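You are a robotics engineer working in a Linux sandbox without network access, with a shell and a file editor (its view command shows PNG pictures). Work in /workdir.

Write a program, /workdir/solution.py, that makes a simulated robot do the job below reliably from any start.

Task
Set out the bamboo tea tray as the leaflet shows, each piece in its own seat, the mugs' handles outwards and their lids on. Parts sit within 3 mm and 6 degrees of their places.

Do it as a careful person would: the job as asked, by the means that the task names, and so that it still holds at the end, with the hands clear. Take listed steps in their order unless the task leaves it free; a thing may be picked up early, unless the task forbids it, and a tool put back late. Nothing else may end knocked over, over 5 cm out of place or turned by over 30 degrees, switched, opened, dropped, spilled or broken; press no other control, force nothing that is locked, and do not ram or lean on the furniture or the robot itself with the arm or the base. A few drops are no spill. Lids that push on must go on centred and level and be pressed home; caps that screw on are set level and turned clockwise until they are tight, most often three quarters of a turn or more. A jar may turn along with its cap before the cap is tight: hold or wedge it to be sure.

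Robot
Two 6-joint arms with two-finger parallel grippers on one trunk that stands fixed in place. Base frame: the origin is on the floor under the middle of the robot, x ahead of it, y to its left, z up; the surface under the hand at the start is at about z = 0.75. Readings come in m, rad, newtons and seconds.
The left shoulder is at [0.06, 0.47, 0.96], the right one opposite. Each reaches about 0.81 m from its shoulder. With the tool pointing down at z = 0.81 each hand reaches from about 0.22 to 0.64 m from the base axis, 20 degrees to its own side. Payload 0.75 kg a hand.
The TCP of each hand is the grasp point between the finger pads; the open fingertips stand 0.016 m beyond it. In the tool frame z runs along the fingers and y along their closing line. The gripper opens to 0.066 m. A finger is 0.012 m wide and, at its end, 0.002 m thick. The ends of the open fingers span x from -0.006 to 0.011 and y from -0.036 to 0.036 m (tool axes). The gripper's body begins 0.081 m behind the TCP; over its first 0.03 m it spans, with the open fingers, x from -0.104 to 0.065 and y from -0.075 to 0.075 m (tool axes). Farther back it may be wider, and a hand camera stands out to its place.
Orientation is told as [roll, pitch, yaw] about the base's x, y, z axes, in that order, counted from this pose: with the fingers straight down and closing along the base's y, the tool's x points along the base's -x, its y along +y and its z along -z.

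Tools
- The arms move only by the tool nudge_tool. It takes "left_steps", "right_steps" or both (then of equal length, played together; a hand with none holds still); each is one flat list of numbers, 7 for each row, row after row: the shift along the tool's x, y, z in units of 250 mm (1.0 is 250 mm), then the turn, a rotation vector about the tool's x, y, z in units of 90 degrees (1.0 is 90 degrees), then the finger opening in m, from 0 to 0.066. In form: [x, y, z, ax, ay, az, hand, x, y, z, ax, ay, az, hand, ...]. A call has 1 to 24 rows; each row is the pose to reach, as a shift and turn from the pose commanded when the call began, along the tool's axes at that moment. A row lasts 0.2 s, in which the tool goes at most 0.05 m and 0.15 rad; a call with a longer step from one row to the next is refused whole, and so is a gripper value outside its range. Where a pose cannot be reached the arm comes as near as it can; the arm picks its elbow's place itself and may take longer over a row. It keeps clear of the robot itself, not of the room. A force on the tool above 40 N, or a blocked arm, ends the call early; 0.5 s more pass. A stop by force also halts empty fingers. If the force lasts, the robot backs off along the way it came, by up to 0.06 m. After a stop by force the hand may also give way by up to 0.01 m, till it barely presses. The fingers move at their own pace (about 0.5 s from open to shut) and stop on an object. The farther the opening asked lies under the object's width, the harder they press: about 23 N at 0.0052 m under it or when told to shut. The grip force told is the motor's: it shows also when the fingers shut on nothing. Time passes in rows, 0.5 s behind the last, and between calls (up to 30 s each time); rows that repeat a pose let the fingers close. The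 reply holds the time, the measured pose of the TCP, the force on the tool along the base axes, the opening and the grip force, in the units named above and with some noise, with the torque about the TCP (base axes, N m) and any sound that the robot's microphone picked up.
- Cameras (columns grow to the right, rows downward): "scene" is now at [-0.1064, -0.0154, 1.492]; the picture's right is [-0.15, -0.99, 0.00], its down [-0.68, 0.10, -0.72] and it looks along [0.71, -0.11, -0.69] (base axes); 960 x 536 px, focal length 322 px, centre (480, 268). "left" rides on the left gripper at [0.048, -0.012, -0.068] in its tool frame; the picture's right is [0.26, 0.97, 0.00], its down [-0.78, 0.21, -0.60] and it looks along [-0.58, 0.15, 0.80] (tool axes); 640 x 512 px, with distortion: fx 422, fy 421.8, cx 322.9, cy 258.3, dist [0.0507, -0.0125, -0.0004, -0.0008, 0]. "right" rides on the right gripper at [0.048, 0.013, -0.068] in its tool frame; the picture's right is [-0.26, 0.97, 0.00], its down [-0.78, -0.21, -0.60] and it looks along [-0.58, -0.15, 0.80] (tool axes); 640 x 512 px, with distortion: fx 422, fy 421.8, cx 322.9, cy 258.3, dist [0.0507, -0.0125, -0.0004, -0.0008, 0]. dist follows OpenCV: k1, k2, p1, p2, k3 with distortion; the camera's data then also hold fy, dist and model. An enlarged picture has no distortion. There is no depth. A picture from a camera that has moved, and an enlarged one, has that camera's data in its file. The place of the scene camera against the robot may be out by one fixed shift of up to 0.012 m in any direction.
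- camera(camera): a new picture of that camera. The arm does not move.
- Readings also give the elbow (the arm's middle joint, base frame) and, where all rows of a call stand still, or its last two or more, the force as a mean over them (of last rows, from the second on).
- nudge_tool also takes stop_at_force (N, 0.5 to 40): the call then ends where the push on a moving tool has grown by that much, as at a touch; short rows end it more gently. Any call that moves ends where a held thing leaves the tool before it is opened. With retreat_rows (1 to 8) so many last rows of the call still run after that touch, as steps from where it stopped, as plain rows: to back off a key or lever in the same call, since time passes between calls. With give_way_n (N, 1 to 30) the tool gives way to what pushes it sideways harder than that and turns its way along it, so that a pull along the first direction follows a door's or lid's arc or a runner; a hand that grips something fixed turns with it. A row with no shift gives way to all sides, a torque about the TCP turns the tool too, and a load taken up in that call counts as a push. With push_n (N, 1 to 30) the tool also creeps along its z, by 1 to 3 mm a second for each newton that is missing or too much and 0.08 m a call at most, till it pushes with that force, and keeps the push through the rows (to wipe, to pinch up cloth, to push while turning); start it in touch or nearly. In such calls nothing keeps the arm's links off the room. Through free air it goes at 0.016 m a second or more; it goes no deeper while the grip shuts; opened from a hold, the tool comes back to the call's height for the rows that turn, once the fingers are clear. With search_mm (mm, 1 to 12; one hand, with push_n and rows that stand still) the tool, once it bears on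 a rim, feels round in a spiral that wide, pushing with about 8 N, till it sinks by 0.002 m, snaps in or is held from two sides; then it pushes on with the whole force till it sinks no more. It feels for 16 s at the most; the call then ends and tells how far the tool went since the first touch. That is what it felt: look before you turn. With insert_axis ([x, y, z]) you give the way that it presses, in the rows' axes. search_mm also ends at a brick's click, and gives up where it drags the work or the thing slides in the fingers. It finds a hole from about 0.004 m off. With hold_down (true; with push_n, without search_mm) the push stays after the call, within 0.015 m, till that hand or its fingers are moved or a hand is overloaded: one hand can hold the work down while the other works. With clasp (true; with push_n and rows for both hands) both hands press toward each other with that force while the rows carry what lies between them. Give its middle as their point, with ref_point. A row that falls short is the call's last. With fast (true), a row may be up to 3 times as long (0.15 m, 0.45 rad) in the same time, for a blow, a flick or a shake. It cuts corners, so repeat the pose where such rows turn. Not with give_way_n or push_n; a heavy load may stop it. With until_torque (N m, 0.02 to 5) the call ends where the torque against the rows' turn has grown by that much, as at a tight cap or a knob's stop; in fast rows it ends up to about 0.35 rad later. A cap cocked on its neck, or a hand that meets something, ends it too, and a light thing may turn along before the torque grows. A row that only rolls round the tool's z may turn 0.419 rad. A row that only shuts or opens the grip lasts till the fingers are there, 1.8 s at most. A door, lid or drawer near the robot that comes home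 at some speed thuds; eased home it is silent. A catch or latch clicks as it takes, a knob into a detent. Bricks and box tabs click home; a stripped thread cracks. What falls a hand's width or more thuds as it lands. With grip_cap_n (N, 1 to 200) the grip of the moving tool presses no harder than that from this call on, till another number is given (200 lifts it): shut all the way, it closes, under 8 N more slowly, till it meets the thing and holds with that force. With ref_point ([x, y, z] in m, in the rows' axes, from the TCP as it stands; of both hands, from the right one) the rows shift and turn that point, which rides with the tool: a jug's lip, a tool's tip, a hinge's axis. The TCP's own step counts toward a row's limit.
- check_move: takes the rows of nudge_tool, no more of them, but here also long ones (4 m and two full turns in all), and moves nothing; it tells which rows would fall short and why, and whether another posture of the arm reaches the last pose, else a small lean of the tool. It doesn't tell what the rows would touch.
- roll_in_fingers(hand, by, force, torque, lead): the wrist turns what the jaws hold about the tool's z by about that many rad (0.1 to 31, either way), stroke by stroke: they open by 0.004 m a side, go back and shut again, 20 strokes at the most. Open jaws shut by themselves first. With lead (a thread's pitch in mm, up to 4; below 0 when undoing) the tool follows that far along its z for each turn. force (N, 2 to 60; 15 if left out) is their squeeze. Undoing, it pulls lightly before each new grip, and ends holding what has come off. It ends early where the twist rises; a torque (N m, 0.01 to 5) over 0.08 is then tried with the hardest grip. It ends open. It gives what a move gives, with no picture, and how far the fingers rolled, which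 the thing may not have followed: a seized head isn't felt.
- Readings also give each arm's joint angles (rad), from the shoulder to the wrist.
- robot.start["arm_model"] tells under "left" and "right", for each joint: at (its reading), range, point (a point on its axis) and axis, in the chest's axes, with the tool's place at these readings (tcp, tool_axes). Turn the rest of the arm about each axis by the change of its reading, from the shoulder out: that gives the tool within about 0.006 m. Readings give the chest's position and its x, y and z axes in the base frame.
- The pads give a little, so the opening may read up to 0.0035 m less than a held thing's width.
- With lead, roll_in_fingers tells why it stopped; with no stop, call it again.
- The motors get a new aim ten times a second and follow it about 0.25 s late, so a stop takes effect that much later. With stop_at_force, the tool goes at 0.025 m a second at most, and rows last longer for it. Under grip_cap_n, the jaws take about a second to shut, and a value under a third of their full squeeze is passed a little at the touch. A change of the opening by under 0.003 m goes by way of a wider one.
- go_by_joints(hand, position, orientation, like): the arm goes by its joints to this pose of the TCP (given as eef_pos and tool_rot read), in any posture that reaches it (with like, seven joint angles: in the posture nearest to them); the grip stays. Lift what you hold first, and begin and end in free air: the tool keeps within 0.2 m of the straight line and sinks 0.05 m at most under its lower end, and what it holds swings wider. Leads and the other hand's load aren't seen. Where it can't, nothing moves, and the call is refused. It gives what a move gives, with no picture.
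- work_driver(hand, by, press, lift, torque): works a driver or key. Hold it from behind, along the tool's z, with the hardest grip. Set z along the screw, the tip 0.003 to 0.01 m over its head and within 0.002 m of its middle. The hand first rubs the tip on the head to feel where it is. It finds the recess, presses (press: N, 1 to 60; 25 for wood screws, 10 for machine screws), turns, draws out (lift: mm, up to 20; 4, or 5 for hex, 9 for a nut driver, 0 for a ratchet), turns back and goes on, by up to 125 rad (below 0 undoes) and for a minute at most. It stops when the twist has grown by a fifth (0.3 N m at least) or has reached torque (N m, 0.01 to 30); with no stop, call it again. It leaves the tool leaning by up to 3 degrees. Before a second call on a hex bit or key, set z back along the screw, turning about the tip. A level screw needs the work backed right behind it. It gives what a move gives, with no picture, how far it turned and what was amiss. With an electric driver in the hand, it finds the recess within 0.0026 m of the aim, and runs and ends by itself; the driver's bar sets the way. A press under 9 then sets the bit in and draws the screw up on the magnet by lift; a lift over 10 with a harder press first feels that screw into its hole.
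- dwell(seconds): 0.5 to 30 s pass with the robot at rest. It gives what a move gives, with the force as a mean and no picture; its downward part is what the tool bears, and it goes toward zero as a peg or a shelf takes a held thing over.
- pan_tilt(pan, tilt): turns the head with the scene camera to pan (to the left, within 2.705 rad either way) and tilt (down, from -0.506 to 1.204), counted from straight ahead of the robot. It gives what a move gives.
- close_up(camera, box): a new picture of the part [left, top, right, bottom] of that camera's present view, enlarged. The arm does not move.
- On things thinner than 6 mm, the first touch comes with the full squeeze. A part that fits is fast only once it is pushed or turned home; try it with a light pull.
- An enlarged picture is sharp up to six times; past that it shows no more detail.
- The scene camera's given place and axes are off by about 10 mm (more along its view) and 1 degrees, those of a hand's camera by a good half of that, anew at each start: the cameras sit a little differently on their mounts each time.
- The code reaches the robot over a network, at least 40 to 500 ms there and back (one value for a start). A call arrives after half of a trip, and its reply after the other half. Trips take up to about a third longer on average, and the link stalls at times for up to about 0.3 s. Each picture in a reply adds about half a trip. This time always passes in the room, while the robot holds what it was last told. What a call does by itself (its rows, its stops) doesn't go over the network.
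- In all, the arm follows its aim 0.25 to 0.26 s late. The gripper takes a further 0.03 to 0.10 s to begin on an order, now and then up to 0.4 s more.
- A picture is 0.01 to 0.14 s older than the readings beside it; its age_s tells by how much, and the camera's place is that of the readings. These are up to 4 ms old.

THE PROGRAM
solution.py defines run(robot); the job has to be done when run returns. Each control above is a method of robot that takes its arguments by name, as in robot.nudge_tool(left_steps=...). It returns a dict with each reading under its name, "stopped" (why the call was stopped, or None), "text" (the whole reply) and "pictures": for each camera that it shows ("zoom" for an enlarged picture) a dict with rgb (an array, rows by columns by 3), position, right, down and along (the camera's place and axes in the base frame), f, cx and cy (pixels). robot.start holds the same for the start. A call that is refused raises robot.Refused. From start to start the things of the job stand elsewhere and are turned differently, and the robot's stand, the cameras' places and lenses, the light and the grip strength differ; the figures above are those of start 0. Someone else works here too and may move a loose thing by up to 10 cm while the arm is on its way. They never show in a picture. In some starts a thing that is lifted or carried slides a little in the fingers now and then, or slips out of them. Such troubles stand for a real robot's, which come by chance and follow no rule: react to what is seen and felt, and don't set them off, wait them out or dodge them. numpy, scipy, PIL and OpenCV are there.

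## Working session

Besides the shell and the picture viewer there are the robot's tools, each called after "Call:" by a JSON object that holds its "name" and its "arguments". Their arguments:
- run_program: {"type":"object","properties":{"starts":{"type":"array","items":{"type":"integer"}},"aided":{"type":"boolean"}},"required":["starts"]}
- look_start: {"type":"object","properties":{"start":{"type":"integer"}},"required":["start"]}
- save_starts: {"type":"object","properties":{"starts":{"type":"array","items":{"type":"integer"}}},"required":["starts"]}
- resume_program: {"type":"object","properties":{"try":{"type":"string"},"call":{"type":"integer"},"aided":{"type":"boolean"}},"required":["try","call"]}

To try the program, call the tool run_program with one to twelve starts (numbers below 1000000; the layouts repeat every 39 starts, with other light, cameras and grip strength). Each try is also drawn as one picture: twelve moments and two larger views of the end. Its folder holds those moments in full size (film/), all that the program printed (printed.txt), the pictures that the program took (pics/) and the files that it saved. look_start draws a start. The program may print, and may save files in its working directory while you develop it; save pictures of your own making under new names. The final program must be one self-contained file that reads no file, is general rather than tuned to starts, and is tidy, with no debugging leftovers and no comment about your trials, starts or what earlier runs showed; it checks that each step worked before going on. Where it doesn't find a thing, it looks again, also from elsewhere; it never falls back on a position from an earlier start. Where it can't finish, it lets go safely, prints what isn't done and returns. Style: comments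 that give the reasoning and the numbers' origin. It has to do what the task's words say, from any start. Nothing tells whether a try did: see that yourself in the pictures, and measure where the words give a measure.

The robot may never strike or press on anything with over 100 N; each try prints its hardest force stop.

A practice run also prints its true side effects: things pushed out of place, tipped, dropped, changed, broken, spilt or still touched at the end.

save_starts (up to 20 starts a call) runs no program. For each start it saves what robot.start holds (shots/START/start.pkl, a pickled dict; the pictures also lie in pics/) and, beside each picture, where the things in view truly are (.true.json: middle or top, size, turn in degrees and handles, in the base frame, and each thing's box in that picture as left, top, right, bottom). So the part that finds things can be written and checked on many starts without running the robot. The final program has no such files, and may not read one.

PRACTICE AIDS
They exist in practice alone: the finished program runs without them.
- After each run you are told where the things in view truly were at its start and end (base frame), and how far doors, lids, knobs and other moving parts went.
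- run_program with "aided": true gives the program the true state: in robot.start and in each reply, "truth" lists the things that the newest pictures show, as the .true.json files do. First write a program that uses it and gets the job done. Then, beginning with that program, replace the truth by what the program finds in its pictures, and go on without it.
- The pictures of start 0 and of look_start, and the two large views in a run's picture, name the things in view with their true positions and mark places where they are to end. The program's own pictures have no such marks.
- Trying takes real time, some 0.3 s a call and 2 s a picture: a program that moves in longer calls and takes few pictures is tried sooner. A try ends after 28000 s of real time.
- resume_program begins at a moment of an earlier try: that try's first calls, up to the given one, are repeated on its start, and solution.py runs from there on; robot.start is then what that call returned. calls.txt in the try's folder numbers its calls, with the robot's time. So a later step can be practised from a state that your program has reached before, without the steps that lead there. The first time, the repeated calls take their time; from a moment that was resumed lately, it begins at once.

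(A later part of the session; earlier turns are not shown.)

```bash
cd /workdir && cat src/f_belief.py src/h_scene.py
```

```text
# --------------------------------------------------------------------------
# The estimate.  The hands lie degrees and millimetres from where they are read
# and the seats leave less than a millimetre, so one Kalman filter holds all
# that is uncertain: the arms' errors, the cameras' mounts and every pose.
# Each picture measures the things in it relative to its camera.
# --------------------------------------------------------------------------

def spreads(turns, shifts, about=np.zeros(3)):
    """The covariance of a pose that may turn about a point and shift by so much."""
    carry = np.eye(6)
    carry[3:, :3] = skew(about)
    sizes = np.concatenate([np.broadcast_to(turns, 3), np.broadcast_to(shifts, 3)])
    return carry * sizes ** 2 @ carry.T


class Belief:
    SIZE = 210  # 2 arms of 24 numbers; 3 cameras, 3 boards and 20 pieces of 6

    def __init__(self):
        self.cov = np.zeros((self.SIZE, self.SIZE))
        self.nodes, self.used = [], 0

    def claim(self, node, count):
        self.nodes.append(node)
        self.used += count
        return slice(self.used - count, self.used)

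    def reset(self, columns, cov):
        self.cov[columns] = self.cov[:, columns] = 0
        self.cov[columns, columns] = cov

    @staticmethod
    def link(camera, frame):
        """How a frame moves against a camera, along its own axes, as the estimate changes."""
        return np.linalg.solve(twist_map(frame.pose), frame.sway() - camera.sway())

    def doubt(self, camera, frame):
        link = self.link(camera, frame)
        return link @ self.cov @ link.T

    def absorb(self, camera, frame, fit, floor):
        """Takes in a fit; floor is the error that no number of edge points averages out."""
        seen = inv(camera.pose) @ fit.pose
        temper = np.linalg.inv(np.eye(6) + fit.info @ floor)
        info, pull = temper @ fit.info, temper @ fit.pull
        total = np.zeros(self.SIZE)
        for attempt in range(4):
            link = self.link(camera, frame)
            miss = six_of(inv(frame.pose) @ camera.pose @ seen) + link @ total
            carried = self.cov @ link.T
            gain = carried @ np.linalg.inv(np.eye(6) + info @ link @ carried)
            step = gain @ (info @ miss + pull) - total
            total += step
            settled = attempt == 3 or np.abs(step).max() < 0.002
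            if settled:
                self.cov -= gain @ info @ carried.T
                self.cov = (self.cov + self.cov.T) / 2
            for node in self.nodes:
                node.correct(step[node.columns])
            if settled:
                return


class Frame:
    """An uncertain pose that may ride on another."""

    def __init__(self, belief):
        self.belief, self.columns = belief, belief.claim(self, 6)
        self.parent, self.local = None, np.eye(4)

    @property
    def pose(self):
        return self.local if self.parent is None else self.parent.pose @ self.local

    def put(self, pose, cov, parent=None):
        self.parent = parent
        self.local = pose.copy() if parent is None else inv(parent.pose) @ pose
        self.belief.reset(self.columns, cov)

    def loosen(self, cov):
        self.belief.cov[self.columns, self.columns] += cov

    def sway(self):
        """The twist of the frame for a change of each number of the estimate."""
        sway = np.zeros((6, Belief.SIZE)) if self.parent is None else self.parent.sway()
        sway[:, self.columns] += twist_map(self.pose)
        return sway

    def correct(self, step):
        """Moves the frame.  Its doubt stays put in space, lest a common shift seem measured."""
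        if step.any():
            self.local = self.local @ small_pose(step)
            back, cov = twist_map(inv(small_pose(step))), self.belief.cov
            cov[self.columns] = back @ cov[self.columns]
            cov[:, self.columns] = cov[:, self.columns] @ back.T

    def rides_on(self, other):
        return self.parent is other or isinstance(self.parent, Frame) and self.parent.rides_on(other)


class Thing(Frame):
    """A board or a piece.  It is `known` while pictures confirm its estimated pose."""

    veil = False

    def __init__(self, belief, kind):
        super().__init__(belief)
        self.kind, self.mesh, self.name = kind, kind.mesh, kind.name
        self.known = False
        self.misses = 0  # pictures in a row that should have shown it and did not

    @property
    def middle(self):
        return apply(self.pose, self.mesh.middle)

    def slack(self, turns, shifts):
        return spreads(turns, shifts, self.mesh.middle)

    def nudge(self, mm):
        """The covariance of a push by about so many mm; a board stays flat under it."""
        size = mm * MM
        if self.kind.is_board:
            return self.slack(np.array([0.02, 0.02, 1]) * size / self.mesh.radius,
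                              np.array([1, 1, 0.02]) * size)
        return self.slack(size / max(self.mesh.radius, 30 * MM), size)

    def put(self, pose, cov, parent=None):
        super().put(pose, cov, parent)
        self.known, self.misses = True, 0


class Linkage:
    """Where a hand truly is, given its joints' readings.

    Each joint has an offset and gives under the torque on it, the shoulder is mounted a
    little off, and a rest ("play") changes as the arm moves.  The spreads are those that
    came out of fitting this model to pictures of the tray from many postures.
    """

    OFFSET = np.array([1.2, 0.6, 0.6, 3.0, 1.8, 2.2]) * DEG
    GIVE = np.full(6, 0.005)  # rad per N m
    PLAY = np.array([0.9, 1.0, 1.2, 2.0, 2.0, 2.0]) * 1e-3
    MOUNT = np.repeat([0.003, 1.5 * MM], 3)

    def __init__(self, belief, side, joints):
        self.belief, self.side, self.columns = belief, side, belief.claim(self, 24)
        belief.reset(self.columns,
                     np.diag(np.concatenate([self.OFFSET, self.GIVE, self.PLAY, self.MOUNT]) ** 2))
        self.errors = np.zeros((4, 6))
        self.joints, self.load = joints, 0.0
        self.correct(np.zeros(24))

    def at(self, joints):
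        """The true pose at these readings, with the joints' axes, places and torques."""
        offset, give, play, mount = self.errors
        torques = weight_torques(*chain(self.side, joints), self.load)
        pose, axes, places = chain(self.side, joints + offset + give * torques + play)
        foot = pose_of(pos=SHOULDER[self.side])
        return foot @ small_pose(mount) @ inv(foot) @ pose, axes, places, torques

    def readings_for(self, pose):
        """The readings at which the hand truly has a pose, and the reach to spare."""
        offset, give, play, mount = self.errors
        foot = pose_of(pos=SHOULDER[self.side])
        angles, spare = joints_for(self.side, foot @ inv(small_pose(mount)) @ inv(foot) @ pose)
        joints = angles - offset - play
        return joints - give * weight_torques(*chain(self.side, joints), self.load), spare

    def correct(self, step):
        self.errors += step.reshape(4, 6)
        self.pose, self.axes, self.places, self.torques = self.at(self.joints)

    def sway(self):
        sway = np.zeros((6, Belief.SIZE))
        twists = joint_twists(self.axes, self.places)
        sway[:, self.columns] = np.hstack([twists, twists * self.torques, twists,
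                                           twist_map(pose_of(pos=SHOULDER[self.side]))])
        return sway

    def note(self, joints):
        """Takes a new reading; the play is forgotten the more, the farther the arm went."""
        travel = np.abs(joints - self.joints).max()
        kept = np.exp(-travel / 0.25 - min(travel / 0.1, 0.05))
        play = slice(self.columns.start + 12, self.columns.start + 18)
        cov = self.belief.cov
        cov[play] *= kept
        cov[:, play] *= kept
        cov[play, play] += np.diag((1 - kept ** 2) * self.PLAY ** 2)
        self.errors[2] *= kept
        self.joints = joints
        self.correct(np.zeros(24))


# --------------------------------------------------------------------------
# The scene: all things, kept up to date from the pictures.
# --------------------------------------------------------------------------

PIECES = (["red carton", "yellow carton", "green carton", "mug", "mug", "organiser"]
          + ["infuser"] * 2 + ["lid"] * 2 + ["spoon"] * 2 + ["milk"] * 2
          + ["sugar stick"] * 2 + ["coffee stick"] * 2 + ["divider"] * 2)  # the plainest to see first
# The counter's working area, in m about where the tray first lies.
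COUNTER_LOW, COUNTER_HIGH = np.array([-0.24, -0.66]), np.array([0.27, 0.64])
BASE_PLATE = (0.2, 0.84)  # the front and the top of the plate that carries the arms
CONFIRMED = 0.5  # support of a true fit is 0.6 to 1; that of a chance fit stays under 0.45


class Scene:
    def __init__(self):
        self.belief = Belief()
        self.camera = Frame(self.belief)
        self.boards = [Thing(self.belief, KINDS[name]) for name in ("tray", "left mat", "right mat")]
        self.tray, self.right_mat = self.boards[0], self.boards[2]
        self.pieces = [Thing(self.belief, KINDS[name]) for name in PIECES]
        self.arms = []
        self.home = None  # where the tray was first seen
        self.clutter = self.open_ground = None  # by the terrain's cells; see chart

    def things(self):
        return [thing for thing in self.boards + self.pieces if thing.known]

    def bodies(self, but=None):
        return ([thing for thing in self.things() if thing is not but]
                + [body for arm in self.arms for body in arm.veils()])

    def on_counter(self, points):
        if self.home is None:
            return np.all(np.abs(points[..., :2] - [0.55, 0]) < [0.45, 0.8], axis=-1)
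        local = points[..., :2] - self.home[:2]
        return np.all((local > COUNTER_LOW) & (local < COUNTER_HIGH), axis=-1)

    def ground(self, points):
        """The height of the counter or board under each point; pockets count as filled."""
        height = np.full(len(points), TABLE_Z)
        for board in self.boards:
            if board.known:
                local = apply(inv(board.pose), points)
                for _, middle, half in board.kind.solids:
                    over = np.all(np.abs(local - middle)[:, :2] < half[:2], axis=1)
                    height[over] = np.maximum(height[over], TABLE_Z + middle[2] + half[2])
        return height

    def gap(self, kind, pose):
        """How far a thing could sink before it met the counter or a board."""
        points = apply(pose, kind.skin)
        return (points[:, 2] - (TABLE_Z if kind.is_board else self.ground(points))).min()

    def has_room(self, kind, pose):
        """Whether a thing could be there: on the counter, and not inside another of its class."""
        points = apply(pose, kind.skin)
        if kind.is_board:
            side = {"tray": 0, "left mat": 1, "right mat": -1}[kind.name]
            return side == 0 or side * (pose[1, 3] - self.home[1]) > 0.2
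        gaps = [distances(other.kind.solids, apply(inv(other.pose), points))
                for other in self.pieces if other.known]
        return self.on_counter(pose[:3, 3]) and all(gap.min() > -6 * MM and np.mean(gap < 2 * MM) < 0.25
                                                    for gap in gaps)

    def take(self, view, thing, fit):
        # Model and lens errors: about 0.15 mm, twice that along the line of sight.
        sight = unit(apply(inv(fit.pose), view.pose[:3, 3]) - thing.mesh.middle)
        floor = thing.slack(0.12 * MM / thing.mesh.radius, 0.12 * MM)
        floor[3:, 3:] += np.outer(sight, sight) * (0.004 * thing.mesh.radius + 0.3 * MM) ** 2
        self.belief.absorb(view.camera, thing, fit, floor)
        thing.misses = 0

    def follow(self, view, thing):
        """Checks a thing against a picture and refines the estimate; None if it is out of sight."""
        others = self.bodies(but=thing)
        doubt = self.belief.doubt(view.camera, thing)
        fit = Fit(view, thing.mesh, thing.pose, doubt + thing.nudge(0.4), others)
        if fit.count < Fit.FEWEST:
            return None
        if fit.support < 0.7:  # it may have been pushed, or have slid in the fingers
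            second = Fit(view, thing.mesh, thing.pose, doubt + thing.nudge(4.0), others)
            if second.support > fit.support + 0.12:
                fit = second
        thing.fit = fit
        if fit.support < CONFIRMED:
            thing.misses += fit.count > 0.3 * fit.total and fit.support < 0.4
            return False
        blur = doubt + thing.nudge(0.2)
        surprise = fit.offset @ fit.info @ np.linalg.solve(np.eye(6) + blur @ fit.info, fit.offset)
        if surprise > 20:
            thing.loosen(thing.nudge(3.0))
        self.take(view, thing, fit)
        return True

    def follow_fingers(self, view, arm):
        """The empty fingers in a hand's picture tell how its camera sits."""
        fingers = arm.fingers()
        doubt = self.belief.doubt(view.camera, arm.linkage) + spreads(0.003, 0.3 * MM)
        # From a wrong distance only one finger would be matched, so several are tried.
        sight = unit(PAD - arm.mount[:3, 3])
        count = int(2.5 * np.sqrt(sight @ doubt[3:, 3:] @ sight) / (4 * MM))
        fit = max((Fit(view, fingers.mesh, fingers.pose @ pose_of(pos=k * 4 * MM * sight), doubt,
                       self.things()) for k in range(-count, count + 1)), key=lambda fit: fit.support)
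        if fit.support > CONFIRMED:
            self.belief.absorb(view.camera, arm.linkage, fit, spreads(0.004, 0.3 * MM))
        return fit

    def observe(self, view):
        """Follows all that a picture shows, from the largest down, which steadies the camera."""
        def size(thing):
            pixels = view.pixels(apply(thing.pose, thing.kind.skin))
            depth = view.local(thing.middle)[2]
            share = view.inside(pixels).mean()
            return share * thing.mesh.radius / max(depth, 0.05) if depth > 0 else 0.0

        sizes = {thing: size(thing) for thing in self.things()}
        return {thing: self.follow(view, thing) for thing in sorted(sizes, key=lambda t: -sizes[t])
                if sizes[thing] * view.focal > 7}

    def enter(self, view, thing, fit, parent=None):
        """Takes a newly found thing into the estimate."""
        flat = thing.kind.is_board
        if flat:
            yaw = np.arctan2(fit.pose[1, 0], fit.pose[0, 0])
            pose = pose_of(turn(yaw * Z), np.append(fit.pose[:2, 3], TABLE_Z))
            thing.put(pose, spreads([5e-4, 5e-4, 0.1], [0.03, 0.03, 0.1 * MM]))
        else:
            thing.put(fit.pose, thing.slack(10 * DEG, 4 * MM), parent)
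        fit.pull = np.zeros(6)
        self.take(view, thing, fit)

    def holders(self, kind):
        """The places on the right mat that keep sticks and dividers upright."""
        places = RACK_HOLES if "stick" in kind.name else DIVIDER_SLOTS if kind.name == "divider" else []
        return [self.right_mat.pose @ pose_of(pos=np.array([x, y, MAT_TOP]) * MM)
                for x, y in places if self.right_mat.known]

    def is_held_fast(self, piece):
        return piece.parent is not None or any(np.linalg.norm(place[:3, 3] - piece.pose[:3, 3]) < 5 * MM
                                               for place in self.holders(piece.kind))

    def chart(self, view):
        """Charts from a wide picture how high other things may stand, and where the counter is bare.

        Nothing can stand higher on a spot than the picture shows something foreign above it.
        """
        known = widened(silhouette(view, self.bodies()), 3) > 0
        around = (widened(silhouette(view, [self.tray]), 45) > 0) & ~known
        light, hue = brightness_and_hue(log_colour(cv2.GaussianBlur(view.soft, (0, 0), 0.7)))
        light, hue = light - np.median(light[around]), hue - np.median(hue[around], axis=0)
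        rough = np.hypot(*(cv2.Sobel(light, cv2.CV_32F, k, 1 - k) / 8 for k in (0, 1)))
        foreign = ((np.abs(light + 0.1) > 0.5) | (np.linalg.norm(hue, axis=2) > 0.13)
                   | (rough > 0.045)) & ~known
        foreign = cv2.morphologyEx(foreign.astype(np.uint8), cv2.MORPH_CLOSE, np.ones((7, 7)))
        # Bare counter runs on to the tray; a patch of its colour inside an outline does not.
        labels = cv2.connectedComponents(1 - foreign, connectivity=4)[1]
        foreign = labels != np.bincount(labels[around & (foreign == 0)]).argmax()
        shown = np.where(known, 0, np.where(foreign, 1, -1)).astype(np.float32)
        step = 3
        grid = np.moveaxis(np.indices(np.array(Terrain.SHAPE) // step), 0, -1) * step + 1
        grid = Terrain.CORNER + Terrain.CELL * grid
        rises = np.arange(0, 0.3, 6 * MM)
        columns = np.array([cv2.remap(shown, view.pixels(np.dstack(
            [grid, np.full(grid.shape[:2], TABLE_Z + rise)])).astype(np.float32), None, cv2.INTER_NEAREST)
            for rise in rises])
        standing = np.cumsum(columns < 0, axis=0) < 2
        heights = TABLE_Z + np.max(rises[:, None, None] * (standing & (columns > 0)), axis=0)
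        heights[grid[..., 0] < self.home[0] + COUNTER_LOW[0] + 0.03] = TABLE_Z
        heights[grid[..., 0] < BASE_PLATE[0]] = BASE_PLATE[1]
        bare = cv2.erode(((columns[0] <= 0) & self.on_counter(grid)).astype(np.uint8), np.ones((5, 5)))
        self.clutter, self.open_ground = (np.kron(cells, np.ones((step, step), cells.dtype))
                                          for cells in (heights.astype(np.float32), bare > 0))
        for thing in self.things():  # where a known thing stands, nothing else does
            corners = (apply(thing.pose, thing.mesh.points)[:, :2] - Terrain.CORNER) / Terrain.CELL
            outline = cv2.convexHull(np.round(corners[:, ::-1]).astype(np.int32))
            cv2.fillConvexPoly(self.clutter, outline, TABLE_Z)
            cv2.polylines(self.clutter, [outline], True, TABLE_Z, 13)

    def search(self, views, wanted):
        """Looks for things that are not known, taking plain cases first so that they hide less."""
        searches = [Search(view, self) for view in views]
        doubtful = {thing.kind: [] for thing in wanted}

        def accept(kind, fit, least):
            missing = [thing for thing in wanted if thing.kind is kind and not thing.known]
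            if missing and fit.merit > least and self.has_room(kind, fit.pose):
                missing[0].fit = fit
                self.enter(fit.view, missing[0], fit)
                for search in searches:
                    search.cover(missing[:1])
            return all(thing.known for thing in missing)

        for stage in (0, 0, 1, 2):
            for kind in doubtful:
                count = sum(thing.kind is kind and not thing.known for thing in wanted)
                for fit in self.candidates(searches, kind, count, stage):
                    doubtful[kind].append(fit)
                    if accept(kind, fit, kind.usual - 0.1):
                        break
            for kind, fits in doubtful.items() if stage else ():
                for fit in sorted(fits, key=Fit.evidence, reverse=True):
                    accept(kind, fit, kind.usual - 0.2 if stage == 1 else 0.52)

    def candidates(self, searches, kind, count, stage):
        """Fits of a kind of thing, from the most promising spots on."""
        if not count:
            return
        for pose in self.holders(kind) if stage == 0 else ():
            yield max((search.tried(kind, pose, spreads(2 * DEG, 1 * MM)) for search in searches),
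                      key=lambda fit: fit.merit)
        spots = [(promise, pixel, search) for search in searches
                 for promise, pixel in search.spots(kind, count + 3)]
        tried = []
        for _, pixel, search in sorted(spots, key=lambda spot: -spot[0]):
            place = search.view.on_level(pixel, TABLE_Z + kind.mesh.middle[2])
            if (len(tried) < count + 3 and search.free[int(pixel[1]), int(pixel[0])]
                    and all(np.linalg.norm(place - other) > kind.girth / 3 for other in tried)):
                tried.append(place)
                yield from filter(None, [search.best(kind, pixel, stage)])
```

```bash
cd /workdir && cat src/i_arm.py src/j_grips.py
```

```text
# --------------------------------------------------------------------------
# Moving an arm.  Paths are laid out in joint readings, and each joint is aimed
# beyond its goal by as much as weight and friction will hold it back.
# --------------------------------------------------------------------------

class Trouble(Exception):
    """A step did not go as planned; the scene has to be looked at anew."""


class Lag:
    """How far each joint comes to rest from its aim: a sag, less a band along the way it moved.

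    Both grow with the weight's torque.  The usual values (mrad, and mrad per N m) are from
    stepping each joint to and fro; they are refined after every move through free air.
    """

    USUAL = np.array([[0, 0, 2.5, 0], [1.1, 3.28, 8, 1.55], [-2, 2.4, 3, 1.8],
                      [0, 10, 3, 5], [-1, 9, 3.5, 5], [0, 20, 4.5, 0]]) * 1e-3
    SPREAD = 0.2 * np.abs(USUAL) + [1e-3, 0, 3e-4, 0]
    DRIFT = np.array([0.2, 0.7, 0.5, 0.3, 0.3, 0.3]) * 1e-3  # what the model misses, per 0.2 rad

    def __init__(self):
        self.values = self.USUAL.copy()
        self.cov = self.SPREAD[:, None] ** 2 * np.eye(4)

    @staticmethod
    def terms(torques, ways):
        return np.column_stack([np.ones(6), torques, -ways, -ways * np.abs(torques)])

    def at(self, torques, ways):
        return np.sum(self.terms(torques, ways) * self.values, axis=1)

    def learn(self, torques, ways, lag, travel):
        self.cov[:, [0, 2], [0, 2]] += self.DRIFT[:, None] ** 2 * min(travel / 0.2 + 0.1, 2)
        terms = self.terms(torques, ways) * np.abs(ways)[:, None]
        carried = np.einsum("jab,jb->ja", self.cov, terms)
        gain = carried / (np.sum(carried * terms, axis=1) + (1.5 * self.DRIFT + 4e-4) ** 2)[:, None]
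        self.values += gain * np.clip(lag - self.at(torques, ways), -0.006, 0.006)[:, None]
        self.cov -= gain[:, :, None] * carried[:, None]


def read_joints(reading, side):
    """Joint angles from both readings, whose noise (0.6 mrad; 1 mrad and 0.3 mm) is independent."""
    joints = np.array(reading[side + "_joint angles"])[[0, 1, 3, 4, 5, 6]] * READING_SIGN[side]
    return blended(side, joints, read_pose(reading, side), np.repeat([1e-3, 0.3 * MM], 3))


def blended(side, joints, pose, noise):
    tool, axes, places = chain(side, joints)
    slopes = np.linalg.solve(twist_map(tool), joint_twists(axes, places)) / noise[:, None]
    miss = six_of(inv(tool) @ pose) / noise
    return joints + np.linalg.solve(slopes.T @ slopes + np.eye(6) / 6e-4 ** 2, slopes.T @ miss)


@functools.lru_cache(maxsize=8)
def finger_mesh(opening):
    return Mesh(both_fingers(finger_patches(), opening))


@functools.lru_cache(maxsize=8)
def finger_root_mesh(opening):
    return Mesh(both_fingers(block(*FINGER_ROOT, BLACK), opening))


class Arm:
    # Joint changes that move the fingertips by under 0.2 mm are not worth the friction's scatter.
    DEADBAND = np.array([0.4, 0.6, 0.5, 1.2, 1.0, 2.0]) * 1e-3
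    TRAVEL, APPROACH, CREEP = 30 * MM, 10 * MM, 2.5 * MM  # per row of 0.2 s

    def __init__(self, robot, belief, side):
        self.robot, self.side = robot, side
        self.linkage = Linkage(belief, side, read_joints(robot.start, side))
        self.mount = inv(chain(side, self.joints)[0]) @ told_pose(robot.start["pictures"][side])
        self.camera = Frame(belief)
        self.camera.put(self.pose @ self.mount, spreads(0.6 * DEG, [4 * MM, 4 * MM, 8 * MM]),
                        self.linkage)
        self.lag = Lag()
        self.aim = self.joints  # what the motors were last told, as joint angles
        self.opening = self.width = WIDE_OPEN  # as asked, and as read
        self.held, self.held_width = None, 0.0

    @property
    def joints(self):
        return self.linkage.joints

    @property
    def pose(self):
        return self.linkage.pose

    def fingers(self):
        return Body(finger_mesh(round(max(self.width, 0), 4)), self.pose)

    def veils(self):
        """The arm's parts, as far as they hide things."""
        parts = [Body(HANDS[self.side], self.pose, True),
                 Body(finger_root_mesh(round(self.width, 3)), self.pose, True)]
        for start, end in zip(self.linkage.places[1:3], self.linkage.places[2:4]):
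            parts.append(Body(LIMB, pose_of(upright_turn(unit(end - start)).T, start), True))
        return parts + [self.fingers()]

    def read(self, reply):
        self.linkage.note(read_joints(reply, self.side))
        self.width = reply[self.side + "_width"]

    def view(self):
        """A picture from the hand; its told place is the freshest and finest reading."""
        picture = self.robot.camera(camera=self.side)["pictures"][self.side]
        told = told_pose(picture) @ inv(self.mount)
        self.linkage.note(blended(self.side, self.joints, told, np.repeat([1e-4, 0.03 * MM], 3)))
        return View(picture, self.camera)

    def jump(self, joints):
        """Goes through free air by the robot's own path, after which the aim is exactly known."""
        pose = chain(self.side, joints)[0]
        angles = Rotation.from_matrix(pose[:3, :3] @ FINGERS_DOWN).as_euler("xyz")
        reply = self.robot.go_by_joints(
            hand=self.side, position=pose[:3, 3].tolist(), orientation=angles.tolist(),
            like=np.insert(joints * READING_SIGN[self.side], 2, 0).tolist())
        self.aim = joints
        self.read(reply)

    def play(self, aims, **options):
        """Sends aims as rows, cut so that none passes the limits of 0.05 m and 0.15 rad."""
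        poses, rows = [chain(self.side, self.aim)[0]], []
        for start, end in zip([self.aim] + aims, aims):
            pose = chain(self.side, end)[0]
            parts = int(max(np.linalg.norm(pose[:3, 3] - poses[-1][:3, 3]) / 0.046,
                            turn_angle(pose, poses[-1]) / 0.135)) + 1
            rows += list(np.linspace(start, end, parts + 1)[1:])
            poses.append(pose)
        while rows:
            back = inv(chain(self.side, self.aim)[0])
            steps = [six_of(back @ chain(self.side, row)[0]) for row in rows[:24]]
            steps = list(itertools.takewhile(lambda step: np.linalg.norm(step[:3]) < 1.5, steps))
            numbers = [float(number) for step in steps for number in
                       (*step[3:] / 0.25, *step[:3] / (np.pi / 2), self.opening)]
            reply = self.robot.nudge_tool(**{self.side + "_steps": numbers}, **options)
            self.aim, rows = rows[len(steps) - 1], rows[len(steps):]
            self.read(reply)
            if reply["stopped"]:
                self.aim = self.joints  # a stop sets the aim to where the arm is
                raise Trouble(reply["stopped"])
        if self.held and self.width < self.held_width - min(2.5 * MM, 0.6 * self.held_width):
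            raise Trouble(f"the {self.held.name} left the {self.side} hand")
        return reply

    def aim_for(self, joints, ways):
        return joints - self.lag.at(weight_torques(*chain(self.side, joints), self.linkage.load), ways)

    def move(self, path, pace, free=True):
        """Passes through some joint readings, and comes to rest on the last.

        A joint that is left straining creeps on for seconds, so the last row takes the strain off.
        """
        points = [self.joints]
        for end in path:
            a, b = chain(self.side, points[-1])[0], chain(self.side, end)[0]
            parts = max(np.linalg.norm(b[:3, 3] - a[:3, 3]) / pace,
                        max(turn_angle(a, b), np.abs(end - points[-1]).max()) / (4 * pace))
            marks = np.linspace(0, 1, int(parts + 0.9) + 1)[1:]
            if pace > self.APPROACH and len(marks):  # ease out, lest the arm cut the corner
                marks = np.append(marks[:-1], 1 - np.array([0.35, 0.08, 0]) / len(marks))
            points += [points[-1] + mark * (end - points[-1]) for mark in marks]
        points = np.array(points + [path[-1]])
        moving = np.ptp(points, axis=0) > self.DEADBAND
        ways, aims = np.zeros(6), []
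        for start, end in zip(points, points[1:]):
            ways = np.where(np.abs(end - start) > 1e-5, np.sign(end - start), ways) * moving
            if not aims and pace <= self.APPROACH:
                aims.append(self.aim_for(start, ways))
            aims.append(self.aim_for(end, ways))
        self.play(aims + aims[-1:] + [self.aim_for(path[-1], np.zeros(6))])
        if free:
            self.lag.learn(self.linkage.torques, ways, self.joints - aims[-1],
                           np.ptp(points, axis=0).max())

    def glide(self, poses, pace, free=True):
        """Takes the hand along straight lines through some true poses."""
        path, last = [], self.pose
        for pose in poses:
            parts = int(np.linalg.norm(pose[:3, 3] - last[:3, 3]) / min(pace, 15 * MM)
                        + turn_angle(pose, last) / 0.1) + 1
            path += [self.linkage.readings_for(between(last, pose, (k + 1) / parts))[0]
                     for k in range(parts)]
            last = pose
        self.move(path, pace, free)

    def miss(self, pose, point=PAD):
        """From where a point of the hand is to where it would be at a pose."""
        return apply(pose, point) - apply(self.pose, point)

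    def settle(self, pose, within, point=PAD):
        """Corrects in small steps till a point of the hand is close enough to its place."""
        for _ in range(3):
            if np.linalg.norm(self.miss(pose, point) * [1, 1, 0.6]) > within:
                self.glide([pose], self.APPROACH)

    def set_fingers(self, opening):
        self.opening = float(np.clip(opening, 0, WIDE_OPEN))
        self.play([self.aim] * 2)


# --------------------------------------------------------------------------
# Grips, and the room that a hand needs.
# --------------------------------------------------------------------------

def grip_sites(name):
    """Where a piece can be held: point, closing axis, width, depth (all mm) and a cost.

    The depth is how far the fingertips go beyond the point.  Sites cost more the farther
    they lie from the middle of the weight, or the less they leave to hold on to.
    """
    if "stick" in name:
        return [((0, 0, z), X, 12, 3.5, cost)
                for z, cost in ((73, 0), (62, 0.1), (52, 0.4), (42, 0.6), (30, 1))]
    if "carton" in name:
        return ([((0, y, z), X, 27, 5, abs(y) / 40 + cost)
                 for y in (0, 11, -11) for z, cost in ((50, 0), (57, 0.3), (32, 0.3))]
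                + [((0, 0, z), Y, 43, 5, cost) for z, cost in ((50, 0.1), (57, 0.4), (32, 0.3))])
    if name == "mug":  # too wide for the jaws: pinched by its wall, clear of the handle
        ways = [turn(angle * DEG * Z) @ X for angle in range(40, 321, 20)]
        return ([(32 * way + (85 - low) * Z, way, 4, 5, cost)
                 for way in ways for low, cost in ((10, 0), (4, 0.8))]
                + [((x, 0, z), Y, 9.8, 4, 2.5) for x, z in ((47, 70.3), (62, 48), (45, 24.5))])
    return {
        "divider": [((x, 0, z), Y, 4, 5, abs(x) / 30 + (45 - z) / 40)
                    for x in (0, 8, -8) for z in (45, 34, 22)]
                   + [((0, y, 26), X, 34, 3.2, 2) for y in (1.5, -1.5)],
        "organiser": [((0, y, 28), X, 42, 5, abs(y) / 50) for y in (0, 25, -25, 50, -50)]
                     + [((x, 0, 31), X, 6, 5, 0.8) for x in (18, -18)]
                     + [((0, y, 32), Y, 4, 5, 1.5) for y in (75, -75)],
        "milk": [((0, 0, 25.5), X, 39, 7, 0), ((0, 0, 9), X, 31, 3, 1.5)],
        "spoon": [((0, 0, 9), Y, 5.7, 4, 0), ((13, 0, 8.5), Y, 5.3, 3, 0.3),
                  ((-16, 0, 7), Y, 7, 3, 0.5)],
        "infuser": [((0, 0, 60), X, 56, 3.5, 0), ((0, 0, 61), X, 56, 2, 0.5),
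                    ((0, 0, 28), X, 52, 4, 1.5)],
        "lid": [((0, 0, 19), X, 16, 4, 0), ((0, 0, 21), X, 16, 3, 0.2), ((0, 0, 8), X, 60, 3, 2)],
    }[name]


FINGER_GAP = 5 * MM  # on each side of a piece; several times the error of a looked-at grip
BODY_POINTS = {side: HANDS[side].surface_points(11 * MM) for side in SIDES}


@functools.cache
def finger_points(opening):
    """Points on both fingers at an opening: dense on the slim ends, sparse on the roots."""
    sections = np.array(FINGER)
    points = []
    for z in (17.2, 14, 10, 5, 0, -6, -12, -20, -28, -37, -47):
        a, b, inner, outer = (np.interp(z, sections[:, 0], column) for column in sections.T[1:])
        points += [(x, y, z) for x in np.linspace(a, b, 3 if z > -10 else 5) for y in (inner, outer)]
    points += list(itertools.product(*(np.linspace(low, high, count) for low, high, count
                                       in zip(*FINGER_ROOT, (5, 2, 2)))))
    points = np.array(points) * MM + opening / 2 * Y
    return np.vstack([points, points * [1, -1, 1]])


def hand_points(side, opening):
    return np.vstack([finger_points(opening), BODY_POINTS[side]])


def hand_solids(side, opening):
    """Boxes around a hand; the tapering fingers are taken in short lengths."""
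    sections, half = np.array(FINGER), opening / 2 / MM
    blocks = [FINGER_ROOT]
    for low, high in itertools.pairwise((-47, -30, -15, -5, 4, 11, 17.2)):
        a, b, _, outer = (np.interp(low, sections[:, 0], column) for column in sections.T[1:])
        blocks.append(((a, 0, low), (b, outer, high)))
    corners = [(np.array(pair) + half * Y) * [1, sign, 1] for pair in blocks for sign in (1, -1)]
    corners += HAND_BLOCKS + [np.array(CAMERA_BLOCK) * [1, 1 if side == "right" else -1, 1]]
    return [box(np.min(pair, axis=0), np.max(pair, axis=0)) for pair in corners]


def spread_over(poses, points):
    """Points carried by each of many poses."""
    return points @ np.swapaxes(poses[..., :3, :3], -1, -2) + poses[..., None, :3, 3]


class Grips:
    """Tool poses in a piece's frame, with the width between the pads and a cost for each."""

    def __init__(self, poses, widths, costs):
        self.poses, self.widths, self.costs = np.array(poses), np.array(widths), np.array(costs)
        self.openings = np.minimum(self.widths + 2 * FINGER_GAP, WIDE_OPEN).round(4)

    def only(self, chosen):
        return Grips(self.poses[chosen], self.widths[chosen], self.costs[chosen])


@functools.cache
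def grips_of(kind):
    """Every site with every lean about its closing axis, as far as the piece leaves room."""
    found = []
    for point, axis, width, depth, cost in grip_sites(kind.name):
        # For a piece that is alike when turned half round, half the leans say all.
        for lean, sign in itertools.product(range(-170 if kind.spins == 1 else 0, 181, 10), (1, -1)):
            along = turn(lean * DEG * axis) @ -Z
            rot = np.column_stack([np.cross(sign * axis, along), sign * axis, along])
            pose = pose_of(rot, (point - rot @ [PAD[0] / MM, 0, FINGER[-1][0] - depth]) * MM)
            if (distances(kind.solids, apply(pose, finger_points(width * MM))).min() > -1 * MM and
                    distances(kind.solids, apply(pose, BODY_POINTS["left"])).min() > 5 * MM):
                found.append((pose, width * MM, cost))
    return Grips(*zip(*found))


def effort(side, tools, rise=0.0):
    """The cost of tool poses to an arm; infinite unless it reaches them, also lifted by rise."""
    joints, spare = joints_for(side, tools)
    if rise:
        wrist = tools[..., :3, 3] - WRIST_TO_TCP * tools[..., :3, 2] + rise * Z - SHOULDER[side]
        spare = np.minimum(spare, ARM_SPAN - np.linalg.norm(wrist, axis=-1))
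    # The limits leave room for the joints' offsets, and keep the wrist from going straight.
    within = np.all((joints > [-1.9, -1.2, 0.3, -1.9, 0.3, -2.85])
                    & (joints < [1.9, 1.15, 2.8, 1.9, 1.85, 2.85]), axis=-1) & (spare > 5 * MM)
    lean = np.arccos(np.clip(-tools[..., 2, 2], -1, 1))
    cost = (0.7 * lean ** 2 + 0.7 * np.maximum(1 - spare / (30 * MM), 0) ** 2
            + 0.02 * joints[..., 5] ** 2 + 0.05 * joints[..., 3] ** 2
            + 0.4 * np.maximum(-tools[..., 2, 0], 0))  # from below, the camera sees less
    return np.where(within & (lean < 85 * DEG), cost, np.inf)


class Terrain:
    """The heights of all that stands on the counter.  What is free here is free from above."""

    CELL = 2 * MM
    CORNER, SHAPE = np.array([-0.1, -0.9]), (540, 900)
    MARGINS = (1, 2, 4, 9)  # in cells

    def __init__(self, scene, without=()):
        self.heights = np.full(self.SHAPE, TABLE_Z, np.float32)
        faces = []
        for thing in scene.things():
            if thing not in without:
                corners = apply(thing.pose, thing.mesh.points)[thing.mesh.triangles]
                faces.append(corners[thing.mesh.normals @ thing.pose[2, :3] > 0.02])
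        faces = np.vstack(faces)
        tops = faces[:, :, 2].max(axis=1)
        outlines = np.round(16 * (faces[:, :, :2] - self.CORNER) / self.CELL).astype(np.int32)
        for face in np.argsort(tops):
            cv2.fillConvexPoly(self.heights, outlines[face, :, ::-1].copy(), tops[face], cv2.LINE_8, 4)
        self.heights = np.maximum(self.heights, scene.clutter)
        self.levels = np.stack([self.heights.ravel()] + [
            cv2.dilate(self.heights, cv2.getStructuringElement(cv2.MORPH_ELLIPSE, (2 * m + 1,) * 2)).ravel()
            for m in self.MARGINS], axis=1)

    @classmethod
    def cells(cls, points):
        index = ((points[..., :2] - cls.CORNER) / cls.CELL + 0.5).astype(int)
        return (index[..., 0].clip(0, cls.SHAPE[0] - 1) * cls.SHAPE[1]
                + index[..., 1].clip(0, cls.SHAPE[1] - 1))

    def headroom(self, poses, points):
        """How high some points are over the terrain widened by 0, 2, 4, 8 and 18 mm (n x 5)."""
        out = [np.zeros((0, self.levels.shape[1]))]
        for first in range(0, len(poses), 200):
            world = spread_over(poses[first:first + 200], points).astype(np.float32)
            out.append((world[..., 2:] - self.levels[self.cells(world)]).min(axis=1))
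        return np.vstack(out)

    def crowding(self, side, tools, opening):
        """The cost of a hand's nearness to things; infinite where it would touch."""
        cost = np.full(len(tools), np.inf)
        fingers = self.headroom(tools, finger_points(opening))
        free = (fingers[:, 0] > -0.7 * MM) & (fingers[:, 1] > -2 * MM)  # tips may graze the floor
        body = self.headroom(tools[free], BODY_POINTS[side])
        near = ((fingers[free, 2:4] < -1 * MM) @ [0.8, 0.3] + 0.3 * (fingers[free, 0] < 1 * MM)
                + (body[:, 3:] < [8 * MM, 15 * MM]) @ [0.7, 0.2])
        cost[free] = np.where(body[:, 2] > 4 * MM, near, np.inf)
        return cost
```

```bash
cd /workdir && cat src/k_route.py
```

```text
# --------------------------------------------------------------------------
# Routes.  A piece goes to its seat in one grip where one arm reaches both ends
# with it; else it is set down on the way, or passed from hand to hand.
# --------------------------------------------------------------------------

def other_side(side):
    return SIDES[1 - SIDES.index(side)]


def turned_about(pose, point, vector):
    rot = turn(vector)
    return pose_of(rot, point - rot @ point) @ pose


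class Seat:
    """A piece's place, given in the frame of what carries it.

    depth: how far above its place a piece first meets the seat's rim.
    slack: how far it may be off sideways and still go in.
    drops: heights over its place at which it may be let go, once the seat guides it.
    """

    def __init__(self, name, base, place, depth, slack, drops=(0,)):
        self.kind, self.base, self.place = KINDS[name], base, np.array(place) * MM
        self.depth, self.slack, self.drops = depth * MM, slack * MM, np.array(drops) * MM
        self.rot = turn(np.sign(place[1]) * np.pi / 2 * Z) if name == "mug" else np.eye(3)
        self.piece = None

    def carrier(self):
        return self.base.piece if isinstance(self.base, Seat) else self.base

    def pose(self):
        base = self.carrier().pose
        if isinstance(self.base, Seat):
            base = self.base.kind.aligned(base, self.base.pose())
        return base @ pose_of(self.rot, self.place)

    def error(self, piece):
        """How far a piece is from this place: the way to its middle, and the angle."""
        pose = self.pose()
        return piece.middle - apply(pose, piece.mesh.middle), self.kind.apart(piece.pose, pose)


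class Leg:
    """One carry: the arm, its grip, the piece's pose as planned and as gripped, and where to."""

    def __init__(self, cost, side, grips, origin, gripped):
        self.cost, self.side, self.origin, self.gripped = cost, side, origin, gripped
        self.grip, self.width, self.opening = grips.poses[0], grips.widths[0], grips.openings[0]
        self.target, self.drop, self.seated, self.taker = None, 0.0, False, None


class Route:
    RELAY, HANDOVER = 2.5, 3.0  # as much as a cramped and far-stretched grip costs

    def __init__(self, scene, piece, seat, rng):
        self.scene, self.piece, self.seat, self.rng = scene, piece, seat, rng
        self.kind, self.grips = piece.kind, grips_of(piece.kind)
        self.terrain = Terrain(scene, [piece])
        self.likes = self.kind.likes()
        self.drops = np.repeat(seat.drops, len(self.likes))
        self.goals = shifted(np.tile(seat.pose() @ self.likes, (len(seat.drops), 1, 1)),
                             self.drops[:, None] * Z)
        self.spots, self.spot_costs = np.zeros((0, 4, 4)), np.zeros(0)
        self.slim = self.kind.name.endswith(("stick", "divider"))  # it does not stand by itself

    def rate(self, side, grips, poses, rise):
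        """The cost of each grip (columns) on the piece at each pose (rows)."""
        tools = poses[:, None] @ grips.poses
        cost = effort(side, tools, rise)
        for opening in np.unique(grips.openings):
            chosen = np.isfinite(cost) & (grips.openings == opening)
            cost[chosen] += self.terrain.crowding(side, tools[chosen], opening)
        return cost

    def starts(self, stage):
        """The piece's poses to grip it in, with costs: closing fingers can also turn it a little."""
        pose, middle = self.piece.pose, self.piece.middle
        poses = [(pose, 0.0)]
        if self.kind.rests[0] @ pose[2, :3] < 0.7 and self.slim:
            poses.append((pose @ turned_about(np.eye(4), self.kind.mesh.middle, np.pi * X), 0.0))
        if stage and not self.scene.is_held_fast(self.piece):
            turns = [(7, X), (7, Y)] + [(12, Z), (24, Z)] * bool(self.kind.spins or pose[2, 2] < 0.7)
            poses += [(turned_about(pose, middle, sign * angle * DEG * axis), 1 + angle / 15)
                      for angle, axis in turns for sign in (1, -1)]
        return (np.vstack([pose @ self.likes for pose, _ in poses]),
                np.repeat([cost for _, cost in poses], len(self.likes)))

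    def free_spots(self, count, rests):
        """Random poses in which the piece would lie level, with room around it."""
        terrain, found = self.terrain, []
        for rest in rests:
            rot, tries = upright_turn(rest), 2500
            skin = self.kind.skin @ rot.T
            foot = skin[skin[:, 2] < skin[:, 2].min() + 1.5 * MM]
            poses = np.tile(np.eye(4), (tries, 1, 1))
            poses[:, :3, :3] = about(2, self.rng.uniform(0, 2 * np.pi, tries))
            poses[:, :2, 3] = self.rng.normal([0.36, 0], [0.1, 0.14], (tries, 2))
            poses = poses[self.scene.open_ground.ravel()[terrain.cells(poses[:, :3, 3])]]
            under = terrain.cells(spread_over(poses, foot))
            floor = terrain.levels[under, 0]
            poses[:, 2, 3] = floor.max(axis=1) - skin[:, 2].min()
            room = terrain.headroom(poses, skin)
            good = ((np.ptp(floor, axis=1) < 1 * MM) & (floor[:, 0] < TABLE_Z + 17 * MM)
                    & (room[:, 3] > -1 * MM) & self.scene.open_ground.ravel()[under].all(axis=1))
            cost = 0.3 * (room[:, 4] < -1 * MM) + 1.5 * (rest[2] < 0.9)
            found += list(zip(poses[good] @ pose_of(rot), cost[good]))[:count]
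        return (np.array([pose for pose, _ in found]).reshape(-1, 4, 4),
                np.array([cost for _, cost in found]))

    def to_seat(self, side, grips):
        return (self.rate(side, grips, self.goals, self.seat.depth + 15 * MM)
                + self.drops[:, None] / (25 * MM))

    def lay_relays(self, useful, rests, legs):
        """Picks spots on the way, each with the cost of going on from it in up to so many legs."""
        spots, own = self.free_spots(120 if self.kind.spins else 25, rests)
        self.spots = (spots[:, None] @ self.likes).reshape(-1, 4, 4)
        grips = {side: self.grips.only(useful[side]) for side in SIDES}
        there = {side: self.rate(side, grips[side], self.spots, 40 * MM).reshape(
            len(spots), len(self.likes), len(useful[side])).min(axis=1) for side in SIDES}
        onward = {side: self.to_seat(side, grips[side]).min(axis=0) for side in SIDES}
        for _ in range(legs):
            costs = self.RELAY + own + np.hstack([there[side] + grips[side].costs + onward[side]
                                                  for side in SIDES]).min(axis=1, initial=np.inf)
            onward = {side: np.minimum(onward[side], (there[side] + costs[:, None]).min(
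                axis=0, initial=np.inf)) for side in SIDES}
        kept = np.argsort(costs)[:min(np.isfinite(costs).sum(), 60)]
        self.spots = (spots[kept, None] @ self.likes).reshape(-1, 4, 4)
        self.spot_costs = np.repeat(costs[kept], len(self.likes))

    def onward(self, side, grips):
        """The cost of each way on (rows: goals, then spots) with each grip (columns)."""
        return np.vstack([self.to_seat(side, grips),
                          self.rate(side, grips, self.spots, 40 * MM) + self.spot_costs[:, None]])

    def aim(self, leg, grip):
        """Sets a leg's target for a grip, and returns what is left of the route's cost."""
        costs = self.onward(leg.side, Grips([grip], [leg.width], [0]))[:, 0]
        row = np.argmin(costs)
        if np.isfinite(costs[row]):
            leg.seated = row < len(self.goals)
            leg.drop = self.drops[row] if leg.seated else 0.0
            leg.target = shifted(np.vstack([self.goals, self.spots])[row], -leg.drop * Z)
        return costs[row]

    def offers(self, side):
        """Tool poses in which a hand holds a piece out to the other, with their costs."""
        toward = 1 if side == "right" else -1
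        rots = [turn(toward * bearing * DEG * Z) @ turn(-lean * DEG * Y) @ FINGERS_DOWN
                @ turn(roll * DEG * Z) for bearing in (60, 90) for lean in (20, 40, 60)
                for roll in range(0, 360, 30)]
        # Well over the counter, so that a piece that slips is not lost.
        x = max(0.38, self.scene.home[0] - 0.15)
        tools = np.array([pose_of(rot, np.array([x, 0, z]) - rot @ PAD)
                          for z in (0.88, 0.93) for rot in rots])
        costs = effort(side, tools) + 6 * (tools[:, 2, 3] - 0.88)
        costs[self.terrain.headroom(tools, hand_points(side, 0.03))[:, 4] < 20 * MM] = np.inf
        return tools[np.isfinite(costs)], costs[np.isfinite(costs)]

    def handover(self, side, giving, taking, limit):
        """The cheapest passing of the piece under a limit: its cost, both grips, and the poses."""
        grips, taker, best = self.grips, other_side(side), None
        offers, offer_costs = self.offers(side)
        takes = np.argsort(taking)[:min(np.isfinite(taking).sum(), 80)]
        spun = (self.likes[:, None] @ grips.poses[takes]).reshape(-1, 4, 4)
        takes = np.tile(takes, len(self.likes))
        for give in np.argsort(giving)[:60]:
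            if giving[give] + taking.min() + self.HANDOVER + 0.5 > limit:
                break
            relative = inv(grips.poses[give]) @ spun
            near = np.flatnonzero((relative[:, 2, 2] < np.cos(65 * DEG)) & (np.linalg.norm(
                spread_over(relative, PAD[None])[:, 0] - PAD, axis=1) > 14 * MM))
            pieces = offers @ inv(grips.poses[give])
            lowest = self.terrain.headroom(pieces, self.kind.skin)[:, 4]
            costs = (effort(taker, offers[:, None] @ relative[near]) + taking[takes[near]]
                     + np.where(lowest > 15 * MM, offer_costs, np.inf)[:, None]
                     + giving[give] + self.HANDOVER)
            solids = hand_solids(side, grips.openings[give])
            for column in np.argsort(costs.min(axis=0))[:25]:
                take, points = takes[near[column]], hand_points(taker, grips.openings[takes[near[column]]])
                if costs[:, column].min() >= limit:
                    break
                gap = distances(solids, apply(relative[near[column]], points)).min()
                if gap > 3 * MM:
                    tools = offers @ relative[near[column]]
                    total = costs[:, column] + 0.5 * (gap < 6 * MM) + np.where(
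                        self.terrain.headroom(tools, points)[:, 4] > 20 * MM, 0, np.inf)
                    row = np.argmin(total)
                    if total[row] < limit:
                        limit = total[row]
                        best = limit, give, take, pieces[row], tools[row] @ inv(grips.poses[take])
        return best

    def first_leg(self):
        """The first leg of the cheapest route, or None.  Longer routes are tried only at need."""
        grips, best = self.grips, None
        seat = {side: self.to_seat(side, grips).min(axis=0) + grips.costs for side in SIDES}
        for stage in range(3):
            starts, turning = self.starts(stage)
            picks = {side: self.rate(side, grips, starts, 40 * MM) + turning[:, None] + grips.costs
                     for side in SIDES}
            pick = {side: picks[side].min(axis=0) for side in SIDES}
            if stage:
                most = 30 if stage == 1 else 200
                useful = {side: np.unique(np.concatenate(
                    [np.argsort(cost)[:min(np.isfinite(cost).sum(), most)]
                     for cost in (pick[side], seat[side])]
                    + [self.rng.permutation(len(grips.costs))[:100 * (stage - 1)]])) for side in SIDES}
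                if not self.slim:
                    self.lay_relays(useful, self.kind.rests[:1 if stage == 1 else 3], stage)
            onward = {side: seat[side] - grips.costs for side in SIDES}
            best = None
            for side in SIDES:
                if stage:
                    onward[side][useful[side]] = self.onward(side, grips.only(useful[side])).min(axis=0)
                total = pick[side] + onward[side]
                grip = np.argmin(total)
                if total[grip] < (best.cost if best else np.inf):
                    best = Leg(total[grip], side, grips.only([grip]), self.piece.pose,
                               starts[np.argmin(picks[side][:, grip])])
                    self.aim(best, best.grip)
            # Thin pieces do not stand by themselves; others are passed only as a last resort.
            for side in SIDES if stage > (not self.slim) else ():
                taker = other_side(side)
                passed = self.handover(side, pick[side], onward[taker] + grips.costs,
                                       best.cost if best else 30)
                if passed:
                    cost, give, take, offered, taken = passed
                    best = Leg(cost, side, grips.only([give]), self.piece.pose,
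                               starts[np.argmin(picks[side][:, give])])
                    best.target, best.taker = offered, Leg(0, taker, grips.only([take]), offered, taken)
                    self.aim(best.taker, best.taker.grip)
            if best and best.cost < (3.5, 12, np.inf)[stage]:
                break
        return best
```

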